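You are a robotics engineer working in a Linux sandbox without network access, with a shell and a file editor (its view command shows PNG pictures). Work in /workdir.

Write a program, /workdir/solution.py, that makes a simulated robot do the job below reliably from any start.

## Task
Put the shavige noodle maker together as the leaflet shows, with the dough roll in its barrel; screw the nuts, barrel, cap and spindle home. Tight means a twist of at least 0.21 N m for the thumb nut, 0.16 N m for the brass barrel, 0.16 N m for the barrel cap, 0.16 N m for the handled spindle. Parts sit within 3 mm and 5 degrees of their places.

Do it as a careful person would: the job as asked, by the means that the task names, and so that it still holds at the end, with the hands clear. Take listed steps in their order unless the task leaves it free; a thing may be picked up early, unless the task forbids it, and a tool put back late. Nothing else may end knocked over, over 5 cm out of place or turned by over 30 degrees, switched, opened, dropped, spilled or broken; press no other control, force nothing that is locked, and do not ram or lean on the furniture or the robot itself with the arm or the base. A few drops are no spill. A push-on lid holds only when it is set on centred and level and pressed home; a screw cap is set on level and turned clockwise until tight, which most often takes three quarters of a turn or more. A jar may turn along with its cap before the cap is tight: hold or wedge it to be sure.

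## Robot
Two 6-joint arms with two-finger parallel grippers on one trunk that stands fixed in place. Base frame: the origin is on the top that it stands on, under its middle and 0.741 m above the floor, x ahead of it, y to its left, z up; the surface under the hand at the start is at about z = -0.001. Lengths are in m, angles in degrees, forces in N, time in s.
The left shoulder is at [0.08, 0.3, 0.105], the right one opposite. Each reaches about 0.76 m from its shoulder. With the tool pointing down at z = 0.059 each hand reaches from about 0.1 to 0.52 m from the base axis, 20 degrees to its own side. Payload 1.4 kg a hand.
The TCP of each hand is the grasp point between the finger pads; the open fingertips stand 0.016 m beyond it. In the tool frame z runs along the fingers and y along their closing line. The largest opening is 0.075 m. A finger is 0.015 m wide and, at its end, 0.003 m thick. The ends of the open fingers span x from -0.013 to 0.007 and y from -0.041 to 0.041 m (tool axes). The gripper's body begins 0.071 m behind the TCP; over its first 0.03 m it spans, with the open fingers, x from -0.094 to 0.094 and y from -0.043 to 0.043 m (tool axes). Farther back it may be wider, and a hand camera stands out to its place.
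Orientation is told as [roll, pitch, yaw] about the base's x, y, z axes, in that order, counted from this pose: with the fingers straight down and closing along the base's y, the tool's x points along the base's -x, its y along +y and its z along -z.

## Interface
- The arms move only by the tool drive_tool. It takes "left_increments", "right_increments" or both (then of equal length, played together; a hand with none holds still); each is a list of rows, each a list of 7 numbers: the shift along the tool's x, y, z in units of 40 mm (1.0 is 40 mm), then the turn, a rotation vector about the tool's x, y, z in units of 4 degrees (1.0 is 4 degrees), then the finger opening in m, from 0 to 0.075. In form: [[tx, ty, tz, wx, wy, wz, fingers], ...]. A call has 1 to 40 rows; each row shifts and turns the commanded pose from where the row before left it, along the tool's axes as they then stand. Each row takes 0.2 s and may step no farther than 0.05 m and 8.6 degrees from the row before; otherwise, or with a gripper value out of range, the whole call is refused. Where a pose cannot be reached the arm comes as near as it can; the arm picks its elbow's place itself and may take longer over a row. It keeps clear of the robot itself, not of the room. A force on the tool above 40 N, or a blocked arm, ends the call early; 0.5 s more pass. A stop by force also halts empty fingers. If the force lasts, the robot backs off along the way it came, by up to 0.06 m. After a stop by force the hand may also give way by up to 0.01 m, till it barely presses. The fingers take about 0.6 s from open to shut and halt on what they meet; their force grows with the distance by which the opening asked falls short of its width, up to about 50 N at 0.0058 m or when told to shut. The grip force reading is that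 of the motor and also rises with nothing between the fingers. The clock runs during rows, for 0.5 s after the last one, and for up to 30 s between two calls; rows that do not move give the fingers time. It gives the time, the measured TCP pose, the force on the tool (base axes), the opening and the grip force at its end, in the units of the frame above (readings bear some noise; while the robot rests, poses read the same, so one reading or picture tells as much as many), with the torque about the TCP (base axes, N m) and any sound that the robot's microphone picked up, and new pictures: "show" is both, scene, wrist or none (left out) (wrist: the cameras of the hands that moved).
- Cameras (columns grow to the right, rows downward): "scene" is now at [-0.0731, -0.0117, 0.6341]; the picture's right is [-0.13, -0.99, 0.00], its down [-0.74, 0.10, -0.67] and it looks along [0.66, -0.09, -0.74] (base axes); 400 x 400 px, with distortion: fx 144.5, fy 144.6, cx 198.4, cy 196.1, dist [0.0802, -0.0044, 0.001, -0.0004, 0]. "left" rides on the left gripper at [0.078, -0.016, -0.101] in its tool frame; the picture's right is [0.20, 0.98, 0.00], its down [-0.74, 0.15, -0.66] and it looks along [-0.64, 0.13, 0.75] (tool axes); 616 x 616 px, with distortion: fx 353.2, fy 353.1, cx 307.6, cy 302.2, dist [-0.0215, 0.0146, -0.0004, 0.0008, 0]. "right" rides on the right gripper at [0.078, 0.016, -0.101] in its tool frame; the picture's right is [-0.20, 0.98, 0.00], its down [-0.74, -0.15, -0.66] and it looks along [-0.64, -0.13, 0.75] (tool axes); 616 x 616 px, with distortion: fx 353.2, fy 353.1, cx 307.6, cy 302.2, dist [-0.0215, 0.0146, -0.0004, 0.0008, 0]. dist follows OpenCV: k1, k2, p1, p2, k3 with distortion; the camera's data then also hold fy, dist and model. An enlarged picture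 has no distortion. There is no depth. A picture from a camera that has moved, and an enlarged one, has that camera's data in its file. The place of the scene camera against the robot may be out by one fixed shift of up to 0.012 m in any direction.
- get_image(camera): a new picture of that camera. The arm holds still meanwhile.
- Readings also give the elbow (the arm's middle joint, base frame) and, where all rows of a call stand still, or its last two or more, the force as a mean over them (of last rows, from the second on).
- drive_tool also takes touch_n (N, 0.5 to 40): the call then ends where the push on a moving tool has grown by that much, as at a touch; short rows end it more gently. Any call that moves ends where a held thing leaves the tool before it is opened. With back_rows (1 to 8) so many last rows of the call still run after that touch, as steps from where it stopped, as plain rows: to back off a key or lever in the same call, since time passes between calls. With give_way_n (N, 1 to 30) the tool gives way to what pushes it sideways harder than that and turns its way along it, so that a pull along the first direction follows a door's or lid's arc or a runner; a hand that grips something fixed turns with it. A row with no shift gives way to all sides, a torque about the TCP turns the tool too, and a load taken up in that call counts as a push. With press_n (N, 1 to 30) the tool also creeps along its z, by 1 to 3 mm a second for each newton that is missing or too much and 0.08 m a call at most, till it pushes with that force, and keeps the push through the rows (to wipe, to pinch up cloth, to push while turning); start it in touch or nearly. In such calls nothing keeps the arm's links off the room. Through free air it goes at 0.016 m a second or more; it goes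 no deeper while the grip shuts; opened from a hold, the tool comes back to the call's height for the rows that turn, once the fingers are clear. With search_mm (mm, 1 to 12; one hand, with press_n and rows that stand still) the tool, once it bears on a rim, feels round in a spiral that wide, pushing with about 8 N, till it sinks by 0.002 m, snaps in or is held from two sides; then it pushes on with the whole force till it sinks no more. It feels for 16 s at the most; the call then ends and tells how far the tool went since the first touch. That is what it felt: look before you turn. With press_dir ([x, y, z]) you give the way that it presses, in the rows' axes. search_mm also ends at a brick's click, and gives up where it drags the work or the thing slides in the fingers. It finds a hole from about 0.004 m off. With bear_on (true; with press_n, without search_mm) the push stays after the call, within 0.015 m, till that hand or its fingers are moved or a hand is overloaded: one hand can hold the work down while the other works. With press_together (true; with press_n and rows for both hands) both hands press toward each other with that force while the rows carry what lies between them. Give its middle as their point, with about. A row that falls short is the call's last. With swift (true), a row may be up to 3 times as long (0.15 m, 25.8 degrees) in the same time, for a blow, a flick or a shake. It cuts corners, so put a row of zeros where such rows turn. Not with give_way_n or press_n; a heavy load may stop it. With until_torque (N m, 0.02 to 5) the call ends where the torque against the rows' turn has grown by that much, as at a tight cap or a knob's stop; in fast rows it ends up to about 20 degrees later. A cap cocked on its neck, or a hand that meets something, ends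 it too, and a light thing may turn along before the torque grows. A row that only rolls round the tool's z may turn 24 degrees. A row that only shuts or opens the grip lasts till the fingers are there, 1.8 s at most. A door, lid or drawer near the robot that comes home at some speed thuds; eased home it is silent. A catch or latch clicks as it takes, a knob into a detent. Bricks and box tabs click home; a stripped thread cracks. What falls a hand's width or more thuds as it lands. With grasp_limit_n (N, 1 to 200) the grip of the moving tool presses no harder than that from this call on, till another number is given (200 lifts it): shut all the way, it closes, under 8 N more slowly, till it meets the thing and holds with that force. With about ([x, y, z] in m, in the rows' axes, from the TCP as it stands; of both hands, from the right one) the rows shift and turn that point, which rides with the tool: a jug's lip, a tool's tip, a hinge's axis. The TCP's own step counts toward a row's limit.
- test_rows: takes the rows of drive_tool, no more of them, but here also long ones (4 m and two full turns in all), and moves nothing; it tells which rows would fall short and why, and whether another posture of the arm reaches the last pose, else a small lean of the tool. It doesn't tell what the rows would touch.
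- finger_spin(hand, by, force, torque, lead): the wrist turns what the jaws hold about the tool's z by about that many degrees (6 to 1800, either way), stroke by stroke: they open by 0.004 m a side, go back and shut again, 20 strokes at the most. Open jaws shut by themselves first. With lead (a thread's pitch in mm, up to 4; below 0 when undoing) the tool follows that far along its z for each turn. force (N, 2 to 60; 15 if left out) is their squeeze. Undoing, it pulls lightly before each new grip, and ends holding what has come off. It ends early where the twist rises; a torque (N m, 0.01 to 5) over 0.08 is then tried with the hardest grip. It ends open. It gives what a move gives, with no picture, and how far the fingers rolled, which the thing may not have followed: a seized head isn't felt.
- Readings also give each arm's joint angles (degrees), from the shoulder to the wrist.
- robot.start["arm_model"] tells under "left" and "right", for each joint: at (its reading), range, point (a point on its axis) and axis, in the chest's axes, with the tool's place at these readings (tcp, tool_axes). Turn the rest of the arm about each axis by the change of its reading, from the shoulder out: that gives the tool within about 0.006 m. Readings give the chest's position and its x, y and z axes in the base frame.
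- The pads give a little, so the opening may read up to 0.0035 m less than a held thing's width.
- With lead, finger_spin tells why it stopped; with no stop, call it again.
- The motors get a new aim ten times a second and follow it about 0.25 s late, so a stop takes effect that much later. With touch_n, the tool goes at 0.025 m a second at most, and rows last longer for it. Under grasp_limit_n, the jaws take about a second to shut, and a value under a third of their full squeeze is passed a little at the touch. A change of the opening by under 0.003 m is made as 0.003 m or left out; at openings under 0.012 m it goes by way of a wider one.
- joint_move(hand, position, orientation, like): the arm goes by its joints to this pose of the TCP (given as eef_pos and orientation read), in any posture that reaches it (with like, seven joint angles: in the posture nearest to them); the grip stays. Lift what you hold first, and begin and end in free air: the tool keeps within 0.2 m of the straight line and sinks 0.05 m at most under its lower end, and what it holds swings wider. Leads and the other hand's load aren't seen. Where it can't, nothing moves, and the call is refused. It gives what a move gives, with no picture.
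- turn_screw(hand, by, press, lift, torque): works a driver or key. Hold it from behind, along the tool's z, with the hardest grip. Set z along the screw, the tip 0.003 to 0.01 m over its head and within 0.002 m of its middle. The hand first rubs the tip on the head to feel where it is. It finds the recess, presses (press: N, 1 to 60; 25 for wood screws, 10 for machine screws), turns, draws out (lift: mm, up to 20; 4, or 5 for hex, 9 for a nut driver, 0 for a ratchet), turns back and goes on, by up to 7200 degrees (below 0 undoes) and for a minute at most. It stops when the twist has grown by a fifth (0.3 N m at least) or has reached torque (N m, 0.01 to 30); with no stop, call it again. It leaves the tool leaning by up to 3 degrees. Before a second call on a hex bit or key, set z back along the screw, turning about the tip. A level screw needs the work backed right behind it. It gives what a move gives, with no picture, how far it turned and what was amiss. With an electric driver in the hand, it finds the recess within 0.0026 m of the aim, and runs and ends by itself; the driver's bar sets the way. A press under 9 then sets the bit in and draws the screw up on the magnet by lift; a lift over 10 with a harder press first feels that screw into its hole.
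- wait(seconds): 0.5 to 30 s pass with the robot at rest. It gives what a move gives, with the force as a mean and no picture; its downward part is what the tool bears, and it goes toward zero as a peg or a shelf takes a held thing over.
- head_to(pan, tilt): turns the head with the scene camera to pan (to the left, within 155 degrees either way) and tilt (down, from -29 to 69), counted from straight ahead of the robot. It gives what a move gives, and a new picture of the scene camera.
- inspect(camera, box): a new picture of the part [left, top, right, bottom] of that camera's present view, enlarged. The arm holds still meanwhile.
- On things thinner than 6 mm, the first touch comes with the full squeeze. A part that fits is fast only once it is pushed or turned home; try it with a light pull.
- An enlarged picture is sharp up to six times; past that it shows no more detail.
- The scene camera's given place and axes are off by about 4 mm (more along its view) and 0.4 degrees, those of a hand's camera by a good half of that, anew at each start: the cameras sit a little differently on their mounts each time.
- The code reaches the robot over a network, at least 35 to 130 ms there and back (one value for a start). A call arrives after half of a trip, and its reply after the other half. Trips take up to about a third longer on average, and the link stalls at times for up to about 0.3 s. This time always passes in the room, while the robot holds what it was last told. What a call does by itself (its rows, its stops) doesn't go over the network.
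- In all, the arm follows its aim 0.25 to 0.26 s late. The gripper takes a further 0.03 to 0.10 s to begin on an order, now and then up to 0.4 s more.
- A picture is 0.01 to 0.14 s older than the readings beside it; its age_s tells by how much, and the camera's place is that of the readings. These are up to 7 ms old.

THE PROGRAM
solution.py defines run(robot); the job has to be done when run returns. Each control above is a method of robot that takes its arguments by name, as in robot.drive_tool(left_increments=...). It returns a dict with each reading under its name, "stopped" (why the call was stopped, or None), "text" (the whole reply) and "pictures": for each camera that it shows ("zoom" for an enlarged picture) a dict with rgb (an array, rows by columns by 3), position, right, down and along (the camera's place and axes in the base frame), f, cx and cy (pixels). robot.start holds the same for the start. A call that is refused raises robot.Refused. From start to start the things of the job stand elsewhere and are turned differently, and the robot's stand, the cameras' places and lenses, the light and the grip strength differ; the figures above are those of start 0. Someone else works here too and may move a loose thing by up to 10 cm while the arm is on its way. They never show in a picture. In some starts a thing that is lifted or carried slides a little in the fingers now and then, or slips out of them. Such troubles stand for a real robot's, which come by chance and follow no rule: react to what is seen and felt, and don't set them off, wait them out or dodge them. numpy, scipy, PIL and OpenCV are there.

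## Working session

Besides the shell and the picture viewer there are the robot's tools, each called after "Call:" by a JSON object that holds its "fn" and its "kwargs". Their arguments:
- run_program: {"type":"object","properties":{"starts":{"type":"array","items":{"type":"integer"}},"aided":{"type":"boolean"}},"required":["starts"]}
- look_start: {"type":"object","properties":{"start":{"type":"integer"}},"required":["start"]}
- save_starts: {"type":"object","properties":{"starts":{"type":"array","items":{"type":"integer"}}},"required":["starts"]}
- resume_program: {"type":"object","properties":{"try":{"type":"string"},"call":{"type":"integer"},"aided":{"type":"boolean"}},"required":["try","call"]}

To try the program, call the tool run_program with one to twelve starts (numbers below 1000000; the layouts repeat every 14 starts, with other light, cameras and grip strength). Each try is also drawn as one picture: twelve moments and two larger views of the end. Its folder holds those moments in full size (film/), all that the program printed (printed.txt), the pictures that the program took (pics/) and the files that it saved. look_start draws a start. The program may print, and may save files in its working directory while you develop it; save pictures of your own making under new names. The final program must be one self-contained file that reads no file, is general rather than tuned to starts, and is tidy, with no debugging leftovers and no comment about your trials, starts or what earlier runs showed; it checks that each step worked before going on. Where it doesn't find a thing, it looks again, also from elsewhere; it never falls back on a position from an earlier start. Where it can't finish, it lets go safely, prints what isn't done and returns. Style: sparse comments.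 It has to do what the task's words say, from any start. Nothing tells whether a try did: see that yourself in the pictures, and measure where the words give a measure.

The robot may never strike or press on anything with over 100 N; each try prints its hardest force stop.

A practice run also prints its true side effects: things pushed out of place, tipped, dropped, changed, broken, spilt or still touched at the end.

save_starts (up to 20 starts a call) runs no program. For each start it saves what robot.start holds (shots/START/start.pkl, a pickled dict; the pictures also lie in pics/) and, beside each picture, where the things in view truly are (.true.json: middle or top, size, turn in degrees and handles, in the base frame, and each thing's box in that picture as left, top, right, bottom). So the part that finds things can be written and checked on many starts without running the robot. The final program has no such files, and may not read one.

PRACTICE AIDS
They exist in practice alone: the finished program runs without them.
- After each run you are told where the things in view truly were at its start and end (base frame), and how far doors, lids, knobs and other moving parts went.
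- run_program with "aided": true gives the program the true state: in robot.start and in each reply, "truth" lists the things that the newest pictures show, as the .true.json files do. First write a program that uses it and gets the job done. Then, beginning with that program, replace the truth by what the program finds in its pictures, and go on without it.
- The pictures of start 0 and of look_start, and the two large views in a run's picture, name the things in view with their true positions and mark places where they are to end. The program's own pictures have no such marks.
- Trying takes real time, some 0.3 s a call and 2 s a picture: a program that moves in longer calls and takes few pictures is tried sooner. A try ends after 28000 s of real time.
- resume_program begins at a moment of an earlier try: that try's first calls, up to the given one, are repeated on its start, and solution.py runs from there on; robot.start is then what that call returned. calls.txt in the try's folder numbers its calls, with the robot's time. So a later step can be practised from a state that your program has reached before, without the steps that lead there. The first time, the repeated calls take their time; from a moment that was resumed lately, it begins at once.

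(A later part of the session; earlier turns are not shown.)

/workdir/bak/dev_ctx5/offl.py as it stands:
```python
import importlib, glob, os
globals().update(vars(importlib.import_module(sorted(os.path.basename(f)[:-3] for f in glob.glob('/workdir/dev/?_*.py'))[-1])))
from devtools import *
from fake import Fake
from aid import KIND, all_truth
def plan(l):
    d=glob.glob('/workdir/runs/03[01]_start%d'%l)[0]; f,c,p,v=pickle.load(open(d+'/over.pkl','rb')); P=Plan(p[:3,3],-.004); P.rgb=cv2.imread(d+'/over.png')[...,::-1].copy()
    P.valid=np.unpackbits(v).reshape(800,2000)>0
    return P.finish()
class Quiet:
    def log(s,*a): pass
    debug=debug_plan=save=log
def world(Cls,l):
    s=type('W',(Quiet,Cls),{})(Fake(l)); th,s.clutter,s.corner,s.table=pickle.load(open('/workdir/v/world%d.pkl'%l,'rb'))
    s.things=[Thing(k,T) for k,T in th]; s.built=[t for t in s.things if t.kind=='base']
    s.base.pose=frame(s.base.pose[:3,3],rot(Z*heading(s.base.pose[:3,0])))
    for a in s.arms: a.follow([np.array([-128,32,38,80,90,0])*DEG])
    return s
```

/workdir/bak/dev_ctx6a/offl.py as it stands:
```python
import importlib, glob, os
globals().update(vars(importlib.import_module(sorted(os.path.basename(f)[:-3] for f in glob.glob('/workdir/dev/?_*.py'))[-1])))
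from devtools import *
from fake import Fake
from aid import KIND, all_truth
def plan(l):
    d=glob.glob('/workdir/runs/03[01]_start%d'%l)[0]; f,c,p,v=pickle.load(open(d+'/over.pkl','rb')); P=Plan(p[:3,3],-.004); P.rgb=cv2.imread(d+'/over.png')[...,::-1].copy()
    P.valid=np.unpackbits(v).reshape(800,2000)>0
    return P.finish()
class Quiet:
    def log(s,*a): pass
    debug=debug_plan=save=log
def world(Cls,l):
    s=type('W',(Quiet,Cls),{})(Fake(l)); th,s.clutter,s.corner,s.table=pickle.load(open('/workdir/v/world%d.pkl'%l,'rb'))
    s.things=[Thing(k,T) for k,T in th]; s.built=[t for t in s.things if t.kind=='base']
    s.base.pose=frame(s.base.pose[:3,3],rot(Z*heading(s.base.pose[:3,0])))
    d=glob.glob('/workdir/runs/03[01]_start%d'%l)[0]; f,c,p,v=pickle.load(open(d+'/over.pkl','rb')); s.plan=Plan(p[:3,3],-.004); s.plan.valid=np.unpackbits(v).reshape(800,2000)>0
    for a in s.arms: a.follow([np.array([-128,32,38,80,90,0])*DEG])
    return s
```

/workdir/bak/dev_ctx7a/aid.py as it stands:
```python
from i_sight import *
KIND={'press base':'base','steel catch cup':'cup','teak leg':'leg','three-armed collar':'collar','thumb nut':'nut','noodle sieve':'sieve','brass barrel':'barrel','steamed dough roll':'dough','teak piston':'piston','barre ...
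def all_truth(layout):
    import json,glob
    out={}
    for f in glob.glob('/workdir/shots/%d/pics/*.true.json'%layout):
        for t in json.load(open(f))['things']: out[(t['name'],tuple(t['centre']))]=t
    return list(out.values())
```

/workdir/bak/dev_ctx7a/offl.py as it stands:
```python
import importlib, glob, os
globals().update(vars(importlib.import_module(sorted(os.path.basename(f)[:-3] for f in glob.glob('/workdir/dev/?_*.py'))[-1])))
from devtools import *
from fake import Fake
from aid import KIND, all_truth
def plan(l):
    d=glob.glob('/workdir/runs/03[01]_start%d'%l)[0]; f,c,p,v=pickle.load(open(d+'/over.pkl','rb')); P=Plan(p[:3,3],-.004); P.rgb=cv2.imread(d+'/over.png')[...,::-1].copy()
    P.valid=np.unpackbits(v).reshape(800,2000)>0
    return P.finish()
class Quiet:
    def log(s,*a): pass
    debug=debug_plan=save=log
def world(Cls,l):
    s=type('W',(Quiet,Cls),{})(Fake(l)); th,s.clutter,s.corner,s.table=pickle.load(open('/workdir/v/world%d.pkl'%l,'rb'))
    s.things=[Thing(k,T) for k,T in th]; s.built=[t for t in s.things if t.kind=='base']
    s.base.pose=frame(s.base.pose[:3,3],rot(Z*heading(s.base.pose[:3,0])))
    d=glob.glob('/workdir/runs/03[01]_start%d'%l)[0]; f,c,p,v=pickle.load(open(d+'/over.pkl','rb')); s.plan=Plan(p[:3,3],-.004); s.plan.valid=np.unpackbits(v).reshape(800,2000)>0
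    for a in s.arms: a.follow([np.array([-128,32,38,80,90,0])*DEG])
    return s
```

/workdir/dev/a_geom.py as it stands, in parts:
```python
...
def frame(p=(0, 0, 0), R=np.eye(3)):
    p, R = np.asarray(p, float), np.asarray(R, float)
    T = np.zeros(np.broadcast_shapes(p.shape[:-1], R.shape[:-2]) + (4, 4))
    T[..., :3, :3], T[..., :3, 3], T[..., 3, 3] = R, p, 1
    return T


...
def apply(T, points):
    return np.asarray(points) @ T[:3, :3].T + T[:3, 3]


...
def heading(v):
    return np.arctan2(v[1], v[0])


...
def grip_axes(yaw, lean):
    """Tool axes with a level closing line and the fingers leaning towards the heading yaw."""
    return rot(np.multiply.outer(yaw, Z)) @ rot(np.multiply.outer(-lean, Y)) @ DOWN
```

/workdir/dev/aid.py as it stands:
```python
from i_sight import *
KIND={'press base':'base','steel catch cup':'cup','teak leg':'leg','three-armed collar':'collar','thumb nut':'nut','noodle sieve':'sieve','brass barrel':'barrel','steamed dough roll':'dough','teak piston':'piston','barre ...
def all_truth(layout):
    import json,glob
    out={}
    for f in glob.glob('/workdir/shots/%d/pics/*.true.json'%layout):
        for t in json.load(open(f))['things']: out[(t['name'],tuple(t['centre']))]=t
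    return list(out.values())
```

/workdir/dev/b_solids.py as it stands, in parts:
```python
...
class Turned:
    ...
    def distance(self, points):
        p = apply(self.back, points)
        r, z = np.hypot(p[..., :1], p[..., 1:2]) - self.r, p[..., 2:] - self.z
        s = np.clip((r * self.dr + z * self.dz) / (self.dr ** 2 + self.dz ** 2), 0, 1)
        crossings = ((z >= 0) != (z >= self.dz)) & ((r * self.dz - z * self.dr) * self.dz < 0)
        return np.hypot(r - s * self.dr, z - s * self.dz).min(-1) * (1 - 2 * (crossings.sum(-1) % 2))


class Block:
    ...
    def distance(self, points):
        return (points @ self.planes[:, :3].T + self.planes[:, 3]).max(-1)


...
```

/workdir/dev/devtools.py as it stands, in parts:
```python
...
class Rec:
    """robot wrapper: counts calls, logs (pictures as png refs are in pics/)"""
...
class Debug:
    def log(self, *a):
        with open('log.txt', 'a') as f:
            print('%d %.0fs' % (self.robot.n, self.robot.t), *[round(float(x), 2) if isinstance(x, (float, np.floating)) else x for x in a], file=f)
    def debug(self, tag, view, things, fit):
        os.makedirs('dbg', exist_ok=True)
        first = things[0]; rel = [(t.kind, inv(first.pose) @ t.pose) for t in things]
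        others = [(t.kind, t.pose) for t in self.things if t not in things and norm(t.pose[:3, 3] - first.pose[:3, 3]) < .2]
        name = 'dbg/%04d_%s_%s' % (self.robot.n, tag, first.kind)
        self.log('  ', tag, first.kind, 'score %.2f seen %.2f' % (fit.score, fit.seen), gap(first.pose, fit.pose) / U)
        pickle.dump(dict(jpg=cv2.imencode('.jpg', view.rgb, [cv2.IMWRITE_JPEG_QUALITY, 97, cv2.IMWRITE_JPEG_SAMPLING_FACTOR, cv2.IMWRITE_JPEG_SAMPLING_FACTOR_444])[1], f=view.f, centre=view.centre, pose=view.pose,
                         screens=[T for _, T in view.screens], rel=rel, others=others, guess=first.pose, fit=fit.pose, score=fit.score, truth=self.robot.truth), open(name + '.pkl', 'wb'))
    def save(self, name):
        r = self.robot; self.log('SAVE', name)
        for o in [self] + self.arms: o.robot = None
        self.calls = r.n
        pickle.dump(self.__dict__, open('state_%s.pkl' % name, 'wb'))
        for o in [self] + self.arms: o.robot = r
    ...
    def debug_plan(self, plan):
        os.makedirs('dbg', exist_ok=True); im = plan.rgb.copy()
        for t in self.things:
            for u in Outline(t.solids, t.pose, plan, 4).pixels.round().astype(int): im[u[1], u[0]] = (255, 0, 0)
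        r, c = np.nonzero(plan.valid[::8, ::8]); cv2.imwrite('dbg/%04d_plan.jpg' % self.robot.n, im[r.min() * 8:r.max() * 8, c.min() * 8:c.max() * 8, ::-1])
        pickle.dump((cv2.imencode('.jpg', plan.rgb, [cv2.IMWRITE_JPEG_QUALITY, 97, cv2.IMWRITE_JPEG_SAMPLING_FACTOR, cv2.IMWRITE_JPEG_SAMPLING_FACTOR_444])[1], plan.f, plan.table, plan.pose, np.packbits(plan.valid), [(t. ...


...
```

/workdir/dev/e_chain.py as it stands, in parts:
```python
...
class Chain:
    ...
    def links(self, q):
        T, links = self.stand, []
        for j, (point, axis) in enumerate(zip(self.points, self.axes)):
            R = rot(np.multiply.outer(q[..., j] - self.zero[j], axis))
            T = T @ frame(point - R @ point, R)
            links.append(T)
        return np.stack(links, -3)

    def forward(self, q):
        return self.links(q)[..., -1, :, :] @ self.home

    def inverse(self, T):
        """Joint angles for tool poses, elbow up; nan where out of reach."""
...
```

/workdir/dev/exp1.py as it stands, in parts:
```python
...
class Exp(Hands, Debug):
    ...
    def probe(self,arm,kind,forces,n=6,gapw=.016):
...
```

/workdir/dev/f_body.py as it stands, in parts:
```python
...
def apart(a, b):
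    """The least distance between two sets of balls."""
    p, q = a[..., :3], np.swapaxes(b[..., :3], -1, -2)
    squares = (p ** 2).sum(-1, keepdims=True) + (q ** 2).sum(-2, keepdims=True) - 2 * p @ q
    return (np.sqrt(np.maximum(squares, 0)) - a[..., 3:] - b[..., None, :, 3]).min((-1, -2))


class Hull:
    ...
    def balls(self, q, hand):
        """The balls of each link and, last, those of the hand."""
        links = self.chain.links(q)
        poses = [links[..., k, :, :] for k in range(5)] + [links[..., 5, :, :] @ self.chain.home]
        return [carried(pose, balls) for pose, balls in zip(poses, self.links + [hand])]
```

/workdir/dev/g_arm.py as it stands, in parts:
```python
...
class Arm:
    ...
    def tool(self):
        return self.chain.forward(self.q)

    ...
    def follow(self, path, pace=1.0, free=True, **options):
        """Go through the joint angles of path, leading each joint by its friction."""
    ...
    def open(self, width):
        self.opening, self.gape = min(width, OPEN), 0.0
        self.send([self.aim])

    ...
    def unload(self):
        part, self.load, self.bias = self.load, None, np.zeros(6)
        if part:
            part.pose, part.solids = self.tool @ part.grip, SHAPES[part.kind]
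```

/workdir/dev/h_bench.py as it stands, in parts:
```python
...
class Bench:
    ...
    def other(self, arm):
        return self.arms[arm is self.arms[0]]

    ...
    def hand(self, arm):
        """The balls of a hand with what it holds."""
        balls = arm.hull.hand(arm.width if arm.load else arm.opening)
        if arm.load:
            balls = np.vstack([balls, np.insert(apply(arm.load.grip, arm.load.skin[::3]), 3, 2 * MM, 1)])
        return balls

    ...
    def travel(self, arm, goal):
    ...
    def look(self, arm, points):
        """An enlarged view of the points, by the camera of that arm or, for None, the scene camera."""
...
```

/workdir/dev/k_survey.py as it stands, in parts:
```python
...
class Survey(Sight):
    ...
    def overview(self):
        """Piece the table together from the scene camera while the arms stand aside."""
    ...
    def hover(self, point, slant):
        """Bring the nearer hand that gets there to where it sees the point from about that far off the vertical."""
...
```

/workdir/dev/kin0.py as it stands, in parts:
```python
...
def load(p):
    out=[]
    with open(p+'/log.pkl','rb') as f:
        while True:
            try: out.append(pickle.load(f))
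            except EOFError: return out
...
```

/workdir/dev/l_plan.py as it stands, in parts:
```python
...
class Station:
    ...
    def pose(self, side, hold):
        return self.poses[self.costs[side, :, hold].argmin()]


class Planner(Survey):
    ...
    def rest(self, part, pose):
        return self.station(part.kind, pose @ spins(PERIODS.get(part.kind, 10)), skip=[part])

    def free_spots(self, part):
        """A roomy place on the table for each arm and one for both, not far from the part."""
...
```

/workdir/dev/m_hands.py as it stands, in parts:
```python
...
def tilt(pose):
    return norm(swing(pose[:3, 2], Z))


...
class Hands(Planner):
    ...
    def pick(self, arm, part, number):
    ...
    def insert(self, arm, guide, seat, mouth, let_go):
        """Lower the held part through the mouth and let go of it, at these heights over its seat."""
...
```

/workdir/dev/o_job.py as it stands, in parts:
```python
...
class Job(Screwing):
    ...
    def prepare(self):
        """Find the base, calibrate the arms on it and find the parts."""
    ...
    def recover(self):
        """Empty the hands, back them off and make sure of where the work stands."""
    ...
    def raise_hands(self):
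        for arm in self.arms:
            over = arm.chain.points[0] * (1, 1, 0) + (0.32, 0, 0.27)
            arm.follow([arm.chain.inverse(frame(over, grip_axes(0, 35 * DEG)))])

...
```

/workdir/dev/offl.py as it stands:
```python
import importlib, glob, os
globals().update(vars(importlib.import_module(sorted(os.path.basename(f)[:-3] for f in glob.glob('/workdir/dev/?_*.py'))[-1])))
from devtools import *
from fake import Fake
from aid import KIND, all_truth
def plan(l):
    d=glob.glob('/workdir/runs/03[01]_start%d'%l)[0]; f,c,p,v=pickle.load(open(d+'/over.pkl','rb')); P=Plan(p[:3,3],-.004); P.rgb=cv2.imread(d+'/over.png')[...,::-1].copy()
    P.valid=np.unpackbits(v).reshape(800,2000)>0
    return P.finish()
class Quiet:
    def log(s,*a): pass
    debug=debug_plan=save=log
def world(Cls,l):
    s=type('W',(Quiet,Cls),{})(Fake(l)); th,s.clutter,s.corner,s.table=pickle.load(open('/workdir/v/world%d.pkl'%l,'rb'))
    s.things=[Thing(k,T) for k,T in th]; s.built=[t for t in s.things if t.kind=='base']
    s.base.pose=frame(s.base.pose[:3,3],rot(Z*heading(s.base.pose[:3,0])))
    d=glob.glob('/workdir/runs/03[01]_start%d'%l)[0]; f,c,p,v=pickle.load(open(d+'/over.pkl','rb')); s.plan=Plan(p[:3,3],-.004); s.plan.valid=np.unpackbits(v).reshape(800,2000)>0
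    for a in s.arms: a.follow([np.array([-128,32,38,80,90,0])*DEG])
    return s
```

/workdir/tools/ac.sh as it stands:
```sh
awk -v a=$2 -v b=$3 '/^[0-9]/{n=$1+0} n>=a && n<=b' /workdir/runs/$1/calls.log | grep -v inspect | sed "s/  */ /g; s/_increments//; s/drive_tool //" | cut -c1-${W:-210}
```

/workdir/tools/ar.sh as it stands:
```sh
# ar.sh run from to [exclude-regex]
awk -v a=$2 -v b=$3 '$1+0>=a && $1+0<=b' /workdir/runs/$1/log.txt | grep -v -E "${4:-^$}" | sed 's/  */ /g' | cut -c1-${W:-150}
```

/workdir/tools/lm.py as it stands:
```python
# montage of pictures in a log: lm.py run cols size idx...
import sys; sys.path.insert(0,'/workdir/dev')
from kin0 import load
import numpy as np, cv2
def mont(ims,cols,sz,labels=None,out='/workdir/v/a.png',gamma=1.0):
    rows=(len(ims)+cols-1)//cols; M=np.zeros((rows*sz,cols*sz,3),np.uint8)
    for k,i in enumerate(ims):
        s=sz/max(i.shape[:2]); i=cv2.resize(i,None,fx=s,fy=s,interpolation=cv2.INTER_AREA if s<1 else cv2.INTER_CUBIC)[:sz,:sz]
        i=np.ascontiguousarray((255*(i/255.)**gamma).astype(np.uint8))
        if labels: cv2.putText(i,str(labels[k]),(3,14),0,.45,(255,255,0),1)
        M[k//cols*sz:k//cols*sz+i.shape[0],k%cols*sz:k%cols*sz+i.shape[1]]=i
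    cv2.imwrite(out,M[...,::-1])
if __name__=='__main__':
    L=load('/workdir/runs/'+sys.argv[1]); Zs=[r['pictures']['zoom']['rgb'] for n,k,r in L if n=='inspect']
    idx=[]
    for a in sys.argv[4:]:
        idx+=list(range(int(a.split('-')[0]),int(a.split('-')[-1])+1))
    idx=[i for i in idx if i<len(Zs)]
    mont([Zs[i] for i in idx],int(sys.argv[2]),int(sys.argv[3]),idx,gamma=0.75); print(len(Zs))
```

```bash
cd /workdir && cat > /tmp/p.py <<'EOF'
import sys,re,collections; sys.path.insert(0,'/workdir/dev')
from offl import *
out=pickle.load(open('runs/039_start6/probe.pkl','rb'))
w=world(Job,6); L,R=w.arms
rows=[]
for s,T,t in out:
    arm=L if s=='left' else R
    ok='every' in t
    if not ok and ' 8 (' not in t: continue
    q=arm.chain.inverse(T); hand=arm.hull.hand(.041); links=arm.hull.balls(q,hand); b=links[5]
    d=lambda b:min((w.plates[0].solids[1].distance(apply(inv(w.plates[0].pose),b[:,:3]))-b[:,3]).min() for _ in [0])
    nf=len(hand)-len(PALM_DOTS)-len(arm.hull.lens)
    parts=dict(fing=b[:nf],palm=b[nf:nf+len(PALM_DOTS)],lens=b[-len(arm.hull.lens):],l4=links[4],l3=links[3],l2=links[2])
    tg=dict(pole=POLE,foot=links[0],upper=links[1],ofoot=w.other(arm).hull.balls(w.other(arm).q,hand)[0])
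    D={a+'-plate':d(p) for a,p in parts.items()}
    D.update({a+'-'+k:apart(p,v) for a,p in parts.items() for k,v in tg.items() if not(a=='l2' and k in('upper','foot'))})
    k=min(D,key=D.get); rows.append((s,k,D[k]/MM,ok))
for key in sorted({r[:2] for r in rows}):
    a=sorted(r[2] for r in rows if r[:2]==key and r[3]); b=sorted(r[2] for r in rows if r[:2]==key and not r[3])
    print(key,'ok min',np.round(a[:5]),'bad max',np.round(b[-7:]),len(a),len(b))
EOF
python /tmp/p.py
```

```text
('left', 'fing-foot') ok min [-3.  1.  9. 10. 25.] bad max [-18. -13.  -7.] 14 3
('left', 'fing-plate') ok min [ 7.  8. 16. 17. 18.] bad max [-5. -5. -4. -2.  2. 11. 11.] 37 14
('left', 'fing-pole') ok min [-34. -31. -28. -27. -23.] bad max [-31. -29. -24. -19. -10.  11.  16.] 88 42
('left', 'l2-pole') ok min [] bad max [-63.] 0 1
('left', 'l3-pole') ok min [-47. -41. -37. -34. -32.] bad max [-41. -40. -23. -18. -13. -11.  -9.] 13 15
('left', 'l4-foot') ok min [] bad max [-27. -22. -21. -15. -11.  -3.] 0 6
('left', 'l4-pole') ok min [] bad max [-75. -65. -64.] 0 3
('left', 'lens-foot') ok min [-9. -6. -5. -3. -2.] bad max [-6. -6. -6. -5. -5.  5. 10.] 42 112
('left', 'lens-plate') ok min [10. 10. 14. 15. 17.] bad max [-6. -3.  1.  5.  6. 10. 10.] 26 9
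('left', 'lens-pole') ok min [-22. -18.   8.  10.  12.] bad max [-43. -42. -40. -38. -34. -33. -29.] 30 11
('left', 'lens-upper') ok min [59. 71. 80.] bad max [-46. -41.  -1.] 3 3
('left', 'palm-foot') ok min [ 8. 10. 22. 27. 31.] bad max [-11.  -9.  -9.  -9.  -7.  -6.  11.] 7 17
('left', 'palm-pole') ok min [32.] bad max [-60. -38. -26.] 1 3
('right', 'fing-ofoot') ok min [] bad max [-24. -22. -22. -17. -17. -15.] 0 6
('right', 'fing-plate') ok min [ 8. 12. 14. 14. 15.] bad max [ 7.  7.  8. 10. 11. 12. 12.] 69 23
('right', 'fing-pole') ok min [-30. -28. -27. -25. -23.] bad max [-30. -29. -29. -29. -29. -28. -25.] 103 48
('right', 'l2-pole') ok min [-52. -41. -38. -33. -30.] bad max [-12. -11.  -9.  -7.  -1.   2.   3.] 24 33
('right', 'l3-pole') ok min [] bad max [-63.] 0 1
('right', 'l4-plate') ok min [66.] bad max [] 1 0
('right', 'l4-pole') ok min [] bad max [-60. -60.] 0 2
('right', 'lens-plate') ok min [21. 43. 58. 62. 80.] bad max [] 9 0
('right', 'lens-pole') ok min [-33. -32. -32. -30. -29.] bad max [-21. -20. -20. -19. -18.  -8.  -5.] 100 69
('right', 'palm-plate') ok min [32. 73.] bad max [] 2 0
('right', 'palm-pole') ok min [7.] bad max [-57. -51. -46. -44. -44. -40. -38.] 1 9
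```

```bash
cd /workdir && cat >> /tmp/p.py <<'EOF'
print()
def show(arm,q):
    hand=arm.hull.hand(.041); links=arm.hull.balls(q,hand); b=links[5]
    parts=dict(fing=b[:nf],palm=b[nf:nf+len(PALM_DOTS)],lens=b[-len(arm.hull.lens):],l4=links[4],l3=links[3],l2=links[2],l1=links[1])
    o=w.other(arm).hull.balls(w.other(arm).q,hand)
    tg=dict(pole=POLE,foot=links[0],upper=links[1],ofoot=o[0],oup=o[1])
    D={a+'-plate':d(p) for a,p in parts.items()}
    D.update({a+'-'+k:apart(p,v) for a,p in parts.items() for k,v in tg.items() if not(a in('l2','l1') and k in('upper','foot'))})
    print(arm.chain.forward(q)[:3,3]/MM,[(k,round(D[k]/MM)) for k in sorted(D,key=D.get)[:5]])
show(R,np.array([83.2,30.3,85.3,36.4,76.6,-17.5])*DEG)
show(R,np.array([83.2,30,91,31,77,-18])*DEG)
show(L,np.array([71.1,-.6,125.4,77.8,87.1,0])*DEG)
show(R,np.array([-50,-26,141,66,90,0])*DEG)
print(L.chain.points,L.chain.axes,L.chain.limits/DEG,R.chain.axes)
EOF
python /tmp/p.py | tail -32; cat runs/038_start6/calls.txt | sed -n '563,563p' | cut -c1-900
```

```text
('right', 'l4-plate') ok min [66.] bad max [] 1 0
('right', 'l4-pole') ok min [] bad max [-60. -60.] 0 2
('right', 'lens-plate') ok min [21. 43. 58. 62. 80.] bad max [] 9 0
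('right', 'lens-pole') ok min [-33. -32. -32. -30. -29.] bad max [-21. -20. -20. -19. -18.  -8.  -5.] 100 69
('right', 'palm-plate') ok min [32. 73.] bad max [] 2 0
('right', 'palm-pole') ok min [7.] bad max [-57. -51. -46. -44. -44. -40. -38.] 1 9

[ 90.52 175.05  50.55] [('fing-plate', 16), ('l2-pole', 28), ('lens-pole', 39), ('fing-ofoot', 49), ('palm-ofoot', 59)]
[ 91.2  167.98  28.08] [('fing-plate', 11), ('l2-pole', 28), ('lens-pole', 35), ('fing-ofoot', 50), ('palm-plate', 54)]
[ 90.65 184.2   73.63] [('lens-upper', 5), ('fing-plate', 35), ('fing-pole', 38), ('l1-plate', 45), ('palm-pole', 46)]
[ 126.31 -379.     53.56] [('lens-upper', -30), ('lens-foot', -8), ('fing-foot', 22), ('palm-foot', 23), ('fing-upper', 34)]
[[0.06 0.3  0.06]
 [0.08 0.3  0.1 ]
 [0.08 0.3  0.37]
 [0.32 0.3  0.43]
 [0.4  0.3  0.47]
 [0.43 0.3  0.43]] [[ 0.  0. -1.]
 [ 0.  1.  0.]
 [ 0.  1.  0.]
 [ 0.  1.  0.]
 [ 0. -0.  1.]
 [-1.  0.  0.]] [[-148.  173.]
 [ -88.  118.]
 [   2.  175.]
 [ -88.   88.]
 [   2.  178.]
 [-118.  118.]] [[ 0.  0.  1.]
 [-0.  1.  0.]
 [-0.  1.  0.]
 [-0.  1.  0.]
 [ 0. -0. -1.]
 [ 1. -0.  0.]]
563 1222.1 s drive_tool
```

```bash
cd /workdir && grep -n "TROUBLE\|move spindle" runs/038_start1/log.txt runs/038_start7/log.txt | cut -c1-150; sh tools/ar.sh 038_start1 648 720 "target|held|arrived" | head -40
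```

```text
runs/038_start1/log.txt:383:416 737s TROUBLE the right arm did not get where it was sent
runs/038_start1/log.txt:602:640 1025s move spindle stop 1 lean -127.5 16.6 cost 1.23 3.14 0.32 24.05
runs/038_start1/log.txt:615:657 1060s move spindle goal 1 lean 67.5 12.0 cost 1.5 3.06 9.64 0.0
runs/038_start1/log.txt:732:740 1119s TROUBLE the spindle does not go in
runs/038_start1/log.txt:738:749 1140s move spindle goal 1 lean 90.0 12.0 cost 5.0 3.12 14.04 0.0
runs/038_start7/log.txt:582:660 1139s move spindle stop 1 lean 150.0 16.6 cost 1.96 3.14 0.52 22.69
runs/038_start7/log.txt:595:679 1188s move spindle goal 1 lean 67.5 12.0 cost 1.62 3.06 8.08 0.0
runs/038_start7/log.txt:651:723 1226s TROUBLE the spindle will not line up
runs/038_start7/log.txt:656:730 1246s move spindle goal 1 lean 90.0 12.0 cost 0.85 3.12 14.07 0.0
runs/038_start7/log.txt:860:911 1444s TROUBLE the cap is not where it was
648 1047s miss [-0.95 0.31 0.29 0.06 0.06 0.3 ]
649 1049s shut 15.0
653 1057s set down [ 1.63 2.4 -1.58 0.81 -0.52 -0.04]
657 1060s check spindle score 0.58 seen 0.98 [-2.16 -2.26 -0.45 -1.7 1.61 -0.09]
657 1060s move spindle goal 1 lean 67.5 12.0 cost 1.5 3.06 9.64 0.0
659 1069s check spindle score 0.50 seen 0.67 [-1.77 -1.87 -4.14 3.41 1.46 -0.92]
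661 1071s check spindle score 0.49 seen 0.63 [ 0.83 2.93 -2.19 -1.33 3.11 1.86]
661 1071s miss [ 3.46 3.38 -1.23 -1.19 2.79 1.61]
662 1073s miss [ 2.05 3.68 -2.08 0.87 0.14 0.39]
663 1073s miss [ 1.56 2.74 -1.96 0.62 -0.02 0.01]
664 1074s miss [ 0.69 2.85 -1.85 0.13 -1.03 -0.04]
666 1076s shut 11.2
673 1087s align [ 3.2 -0.58 1.59 0.37 -1.35 -0. ]
675 1088s align [ 1.18 -0.9 3.14 -0.42 -1.72 -0. ]
677 1089s align [-0.65 -0.25 -1.54 -0.08 0.71 0. ]
679 1090s align [ 1.57 -1.39 3.01 -0.4 -1.12 -0. ]
681 1091s align [-0.88 0.06 0.58 0.59 0.51 -0. ]
683 1092s align [0.26 0.12 0.24 0.24 0.53 0. ]
685 1093s enter [ 0.99 -0.88 0.11 -0.19 -1.07 -0. ] [-2.6 -1.6 0.2]
687 1094s enter [-3.12 -0.46 0.32 0.16 -0.85 -0. ] [-3.5 -2.5 -0.7]
689 1095s enter [-3.27 -0.32 0.39 -0.07 -0.72 -0. ] [-2.9 -2. 0. ]
692 1096s align [ 0.22 -0.8 -3.36 0.14 1.36 0. ]
694 1097s align [ 0.22 -0.14 -0.97 1.12 0.25 -0. ]
696 1098s enter [-1.99 -1.64 0.02 0.43 0.34 -0. ] [0.9 0.9 4.8]
698 1099s enter [-2.65 -1.25 0.02 0.77 0.96 -0. ] [-0.1 -1.8 0.9]
700 1100s enter [-2.46 -1.47 -0.01 0.61 0.75 -0. ] [-0.5 -1.8 0.8]
703 1101s align [ 0.82 -1. 1.06 -0.17 0.14 0. ]
705 1102s align [ 0.49 0.05 0.35 0.95 0.32 -0. ]
707 1103s enter [ 0.44 -0.54 0.06 0.68 -1.09 -0. ] [-0.3 -0.2 3.2]
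709 1104s enter [-3.61 -0.45 0.2 1.6 -1.1 -0. ] [-3. -1.8 -0.1]
711 1105s enter [-3.5 -0.57 0.24 0.83 -0.78 -0. ] [ 2.3 -2.2 -0.6]
714 1106s align [-0.48 -1.86 -1.54 -0.15 0.34 0. ]
716 1107s align [-0.96 0.45 0.2 0.72 0.22 -0. ]
718 1108s align [ 1.09 -1.82 0.94 -0.48 0.22 0. ]
720 1109s align [ 1.37 -0.76 2.84 -0.45 -0.91 -0. ]
```

```bash
cd /workdir && cat tools/show.py; python tools/show.py 038_start1 3 620 '0683_*' '0687_*' '0661_*' '0657_*'
```

```text
# show.py run cols size pattern... : overlays of debug fits -> v/a.png
import sys,glob,pickle,os; sys.path.insert(0,'/workdir/dev'); sys.path.insert(0,'/workdir/tools')
from f_body import *
from devtools import overlay, U
from lm import mont
def get(f):
    d=pickle.load(open(f,'rb')); sc=[(s,T) for s,T in zip([FINGERS[-1],FINGERS[1],PALM]*2,d['screens'])]
    v=View(cv2.imdecode(d['jpg'],1),d['f'],d['centre'],d['pose'],sc+[(SHAPES[k],T) for k,T in d['others']])
    return d,v,[Group(SHAPES[k],T) for k,T in d['rel']]
if __name__=='__main__':
    raw='raw' in sys.argv; fs=[f for p in sys.argv[4:] for f in sorted(glob.glob(f'/workdir/runs/{sys.argv[1]}/dbg/*{p}*.pkl'))]; ims=[]
    fs=fs[:int(os.environ.get('N',24))]
    for f in fs:
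        d,v,s=get(f); ims.append(overlay(v,[] if raw else [(s,d['fit'])],int(sys.argv[3])))
    mont(ims,int(sys.argv[2]),int(sys.argv[3]),[f.split('/')[-3][9:]+' '+os.path.basename(f)[:-4] for f in fs])
```

View /workdir/v/a.png

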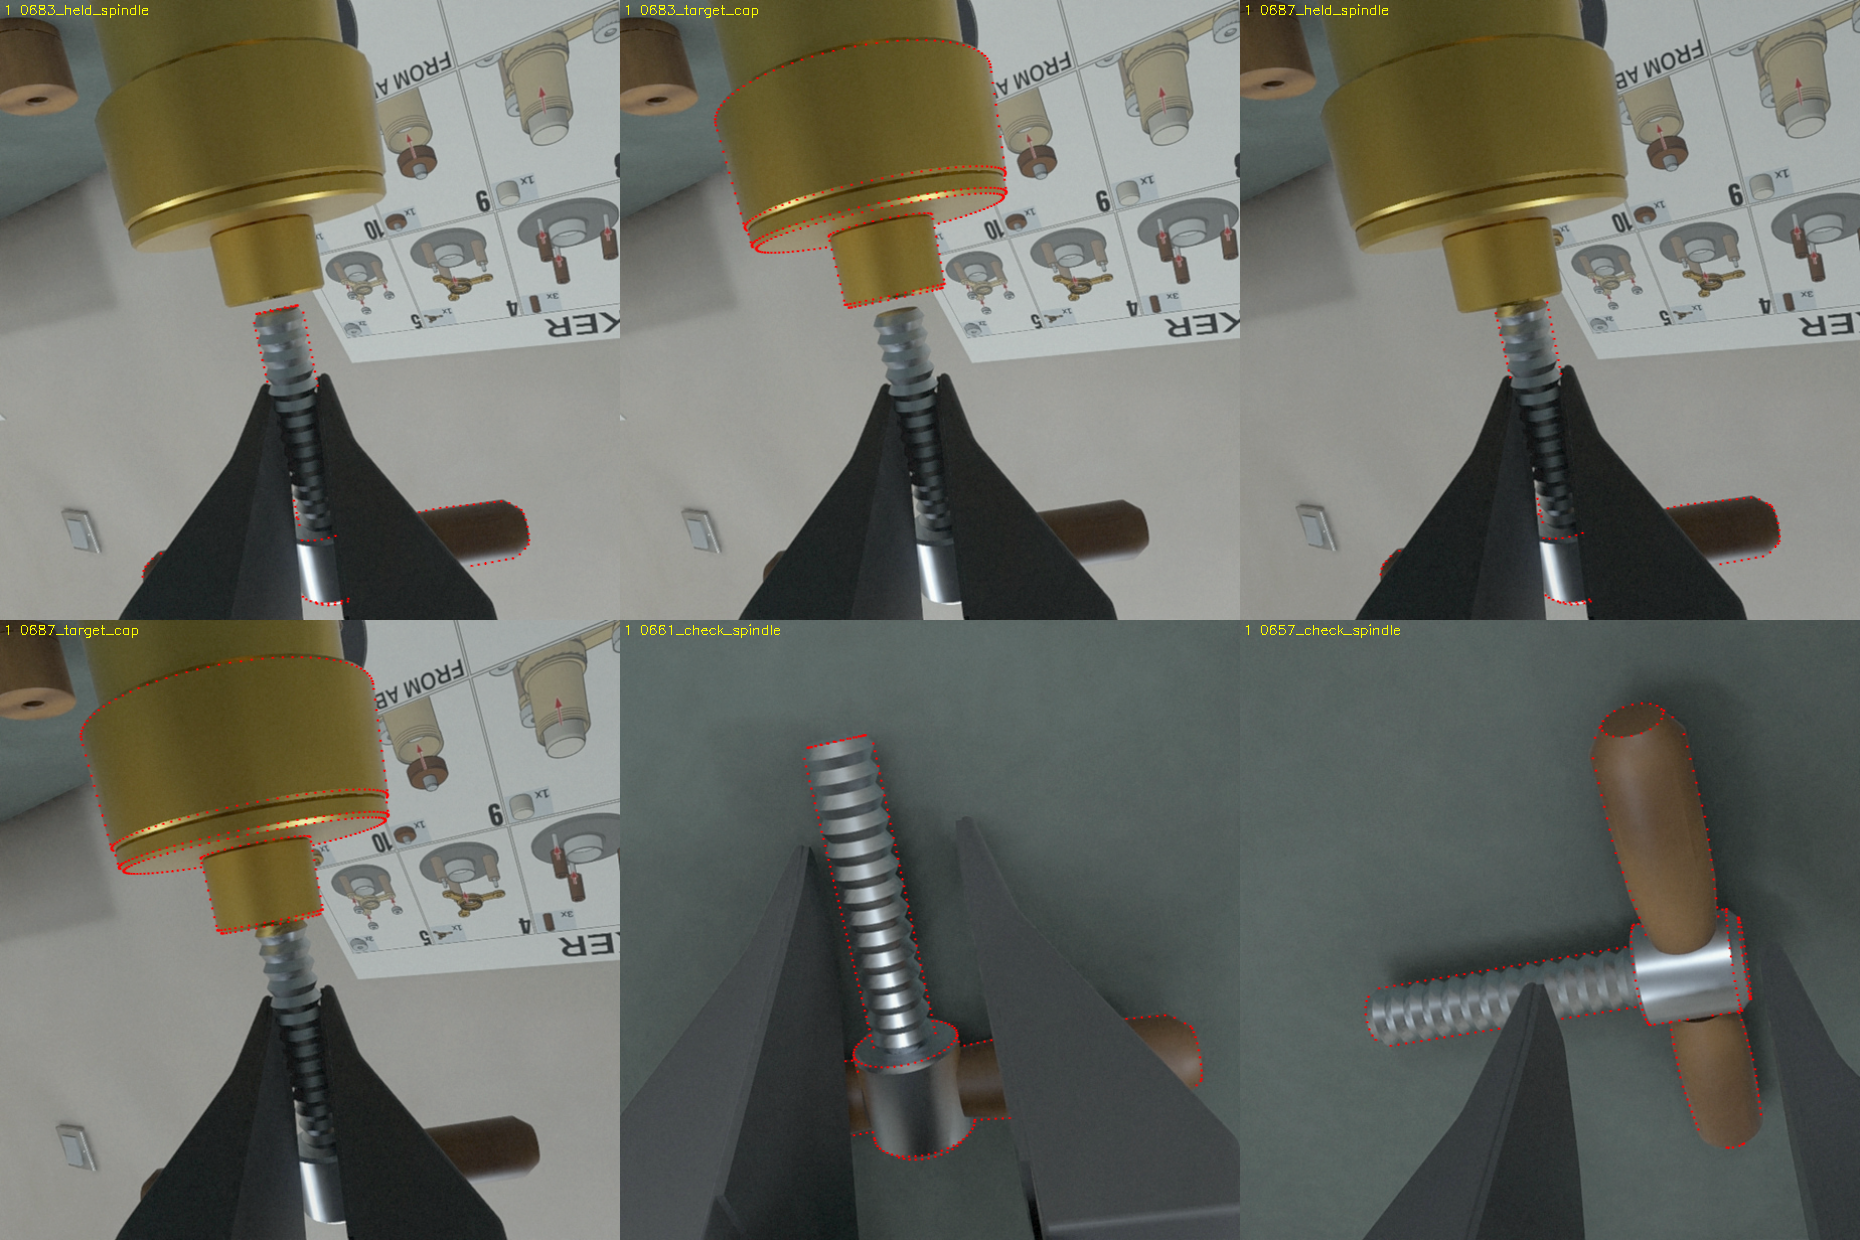

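```bash
cd /workdir && grep -H -B2 -A1 "left the tool" runs/*/calls.log | grep -v inspect | sed 's/  */ /g; s/runs.//; s/calls.log//; s/; the commanded.*//' | cut -c1-210 | grep "left the tool\|lag" | awk '/left the tool/{print; getline; print}'
```

```text
018_start10/:190 331.3 drive_tool {'right_increments': 30, 'until_torque': 0.25} stopped in row 25 (right hand): the held thing left the tool
021_start10/:390 566.5 drive_tool {'right_increments': 11} stopped in row 7 (right hand): the held thing left the tool
036_start0/:411 697.7 drive_tool {'right_increments': 13, 'swift': True, 'until_torque': 0.2} stopped in row 4 (right hand): the held thing left the tool
038_start3/- lag [-0.07 0.39 0.55 -0.55 -0.05 0.21] [-1.36 0.44 -5.02 0.28 0.29 -0.24] q [-25. 26. 98. 34. 90. -5.] F [0.6 1. 2.6]
038_start3/:547 1026.3 drive_tool {'right_increments': 4} stopped in row 4 (right hand): the held thing left the tool
038_start3/- lag [ 0.15 -1.14 0.03 0.01 0.08 -0.01] [ 0.74 0.6 7.86 -0.55 -0.96 0.13] q [-26. 24. 90. 45. 90. -5.] F [ 0.1 0.5 -1.2]
038_start6/:254 647.3 drive_tool {'right_increments': 4} stopped in row 4 (right hand): the held thing left the tool
038_start6/- lag [-0.09 -0.08 -0.45 0.65 0.02 -0.13] [-0.38 -0.57 2.26 -0.07 0.11 0.03] q [ 22. -16. 129. 67. 91. 28.] F [-0.7 0.2 -0.6]
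038_start8/:371 515.6 drive_tool {'right_increments': 4} stopped in row 4 (right hand): the held thing left the tool
038_start8/- lag [-0.24 -0.05 -0.76 0.32 -0.24 -0.36] [ 2.35 1.69 4.31 0.54 -0.37 0.15] q [ 45. -12. 139. 37. 66. 107.] F [ 0.4 1.3 -1.6]
038_start8/:388 539.8 drive_tool {'right_increments': 8} stopped in row 5 (right hand): the held thing left the tool
038_start8/- lag [-0.39 -9.51 -1.97 2.18 0.17 -0.31] [ 1.31 -2.05 54.08 9.14 -0.5 0.11] q [ 88. 29. 88. 82. 117. -28.] F [0.1 1.1 0.1]
038_start9/:304 555.4 drive_tool {'left_increments': 8} stopped in row 5 (left hand): the held thing left the tool
038_start9/- lag [ -5.4 18.61 -25.75 8.04 0.62 1.45] [ 69.96 -47.46 8.12 0.68 0.35 6.99] q [63. 7. 97. 56. 91. 2.] F [ 2.7 -3.4 1.4]
```

```bash
cd /workdir && cat tools/tumble.py tools/plans.py dev/aid.py; python - <<'EOF'
import json,glob
d=json.load(open(sorted(glob.glob('/workdir/shots/6/pics/*scene*.true.json'))[0]))
print(d if isinstance(d,dict) and len(str(d))<600 else str(d)[:900])
EOF
```

```text
# which tumbled poses can the planner bring to the goal?
import sys,traceback; sys.path.insert(0,'/workdir/dev')
from offl import *
l=int(sys.argv[1]); s=world(Job,l)
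for k,st in enumerate(STEPS):
    kind,guide,*sz=st; height,mouth,let_go,pitch=np.multiply(sz,MM)
    part=next(t for t in s.things if t.kind==kind and t not in s.built)
    n=sum(t.kind==kind for t in s.built)
    seat=s.base.pose@shifted(STUDS[n] if LOOKS[kind][0]>1 else np.eye(4),Z*height)
    if n==0 and (len(sys.argv)<3 or kind in sys.argv):
        goal=s.goal(kind,seat,mouth,let_go); c=part.centre*(1,1,0)+Z*s.table
        for tl in TILTS[kind]:
            out=[]
            for yaw in (0,90,180,270)[:4 if tl<180 else 1]:
                p=resting(kind,tl,yaw); part.pose=shifted(p,c-apply(p,part.middle)*(1,1,0)); t=time.time()
                s.log=lambda *a: out.append('%s l%d w%d c%.0f+%.0f+%.0f+%.0f %.0fs'%(a[2],a[5],a[6],*a[8:12],time.time()-t))
                try: s.next_move(part,s.rest(part,part.pose),goal)
                except Trouble: out.append('NONE(start %.0f)'%s.rest(part,part.pose).best.min())
            print(kind,tl,' | '.join(out),flush=True)
    part.pose=seat; s.built.append(part)
import sys,glob; sys.path.insert(0,'/workdir/dev'); sys.path.insert(0,'/workdir/tools')
from offl import *
def load_plan(f):
    j,ff,tb,pose,valid,th=pickle.load(open(f,'rb')); P=Plan(pose[:3,3],tb); P.f=ff; P.pose=pose
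    P.rgb=cv2.imdecode(j,1); P.valid=np.unpackbits(valid).reshape(800,2000)>0
    return P.finish(),[Thing(k,T) for k,T in th]
from i_sight import *
KIND={'press base':'base','steel catch cup':'cup','teak leg':'leg','three-armed collar':'collar','thumb nut':'nut','noodle sieve':'sieve','brass barrel':'barrel','steamed dough roll':'dough','teak piston':'piston','barrel cap':'cap','handled spindle':'spindle','spindle holder':'holder'}
def all_truth(layout):
    import json,glob
    out={}
    for f in glob.glob('/workdir/shots/%d/pics/*.true.json'%layout):
        for t in json.load(open(f))['things']: out[(t['name'],tuple(t['centre']))]=t
    return list(out.values())
{'time_s': 0.0, 'things': [{'name': 'steel catch cup', 'centre': [0.195, -0.223, 0.006], 'size': [0.062, 0.062, 0.03], 'yaw': -37.0, 'tilt': 0, 'foot_top_z': [-0.009, 0.021], 'box': [224, 188, 238, 201]}, {'name': 'teak leg', 'centre': [0.253, 0.198, 0.021], 'size': [0.024, 0.023, 0.06], 'yaw': 39.0, 'tilt': 0, 'foot_top_z': [-0.009, 0.051], 'box': [139, 190, 148, 201]}, {'name': 'teak leg', 'centre': [0.207, 0.166, 0.021], 'size': [0.024, 0.023, 0.06], 'yaw': -175.0, 'tilt': 0, 'foot_top_z': [-0.009, 0.051], 'box': [146, 198, 156, 208]}, {'name': 'teak leg', 'centre': [0.149, 0.069, 0.021], 'size': [0.024, 0.023, 0.06], 'yaw': -129.0, 'tilt': 0, 'foot_top_z': [-0.009, 0.051], 'box': [169, 206, 176, 216]}, {'name': 'three-armed collar', 'centre': [0.373, 0.209, 0.001], 'size': [0.14, 0.125, 0.02], 'yaw': -74.0, 'tilt': 0, 'foot_top_z': [-0.009, 0.011], 'box': [132, 169, 159, 192]}, {'nam
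```

```bash
cd /workdir && cp -r dev bak/dev_ctx8a
cat > solution.py <<'EOF'
import sys, traceback, re; sys.path.insert(0,'/workdir/bak/dev_ctx8a')
from o_job import *
from devtools import *
from aid import KIND
class E(Job,Debug): pass
class F: score=seen=0
def run(robot):
    e=E(Rec(robot)); e.raise_hands(); e.prepare(); e.save('0')
    rng=np.random.default_rng(int(os.getcwd().split('start')[1]))
    parts=[t for t in e.things if t.kind in BANDS]; rng.shuffle(parts)
    for k,part in enumerate(parts):
        try:
            st=e.rest(part,part.pose); c=st.best+e.holds[part.kind].costs
            if c.min()>12: continue
            side,hold=np.unravel_index(c.argmin(),c.shape); arm=e.arms[side]; part.pose=st.pose(side,hold)
            e.pick(arm,part,hold)
            spots=e.free_spots(part); spot=min(spots,key=lambda s:norm(s-arm.chain.points[0]))
            lean=np.arctan2(-arm.tool[2,0],-arm.tool[2,2])+(k%3>0)*rng.uniform(20,70)*DEG*(part.kind!='collar')
            T=frame(spot+Z*rng.uniform(.1,.14),grip_axes(heading(spot-arm.chain.points[0]),np.clip(lean,10*DEG,80*DEG)))
            e.travel(arm,arm.chain.inverse(T)); arm.unload(); p0=part.pose.copy(); arm.opening,arm.gape=OPEN,0
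            arm.follow([arm.q+np.array([12,-5,0,0,0,0])*DEG]); e.robot.wait(seconds=2)
            e.things.remove(part)
            tr=e.robot.get_image(camera=arm.side).get('truth',[])+e.robot.get_image(camera='scene').get('truth',[])
            tr=[t for t in tr if KIND.get(t['name'])==part.kind and all(norm(o.centre-t['centre'])>.008 for o in e.things if o.kind==part.kind)]
            if not tr: e.log('LOST',part.kind); continue
            t=min(tr,key=lambda t:norm(t['centre']-spot)); c=np.array(t['centre'])
            e.log('DROP',part.kind,'from',p0[:3,3]/MM,'tilt',tilt(p0)/DEG,'to',c/MM,'tilt',t['tilt'],'dist',norm((c-part.centre)[:2])/MM)
            part.pose=frame(c-part.middle); e.things.append(part)
            for slant in (10,45):
                a=e.hover(c,slant*DEG)
                if a:
                    F.pose=part.pose; e.robot.truth=[t]; e.debug('tumbled%d'%slant,e.look(a,c+np.array(box(*[(-1,1)]*3))*(part.reach+.008)),[part],F)
            if k%4==3 or k==len(parts)-1:
                old=e.plan; e.debug_plan(e.overview()); e.plan=old
        except (Trouble,robot.Refused) as x:
            e.log('TROUBLE',x)
            try: e.recover()
            except Trouble: pass
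EOF
```

```text
(no output)
```

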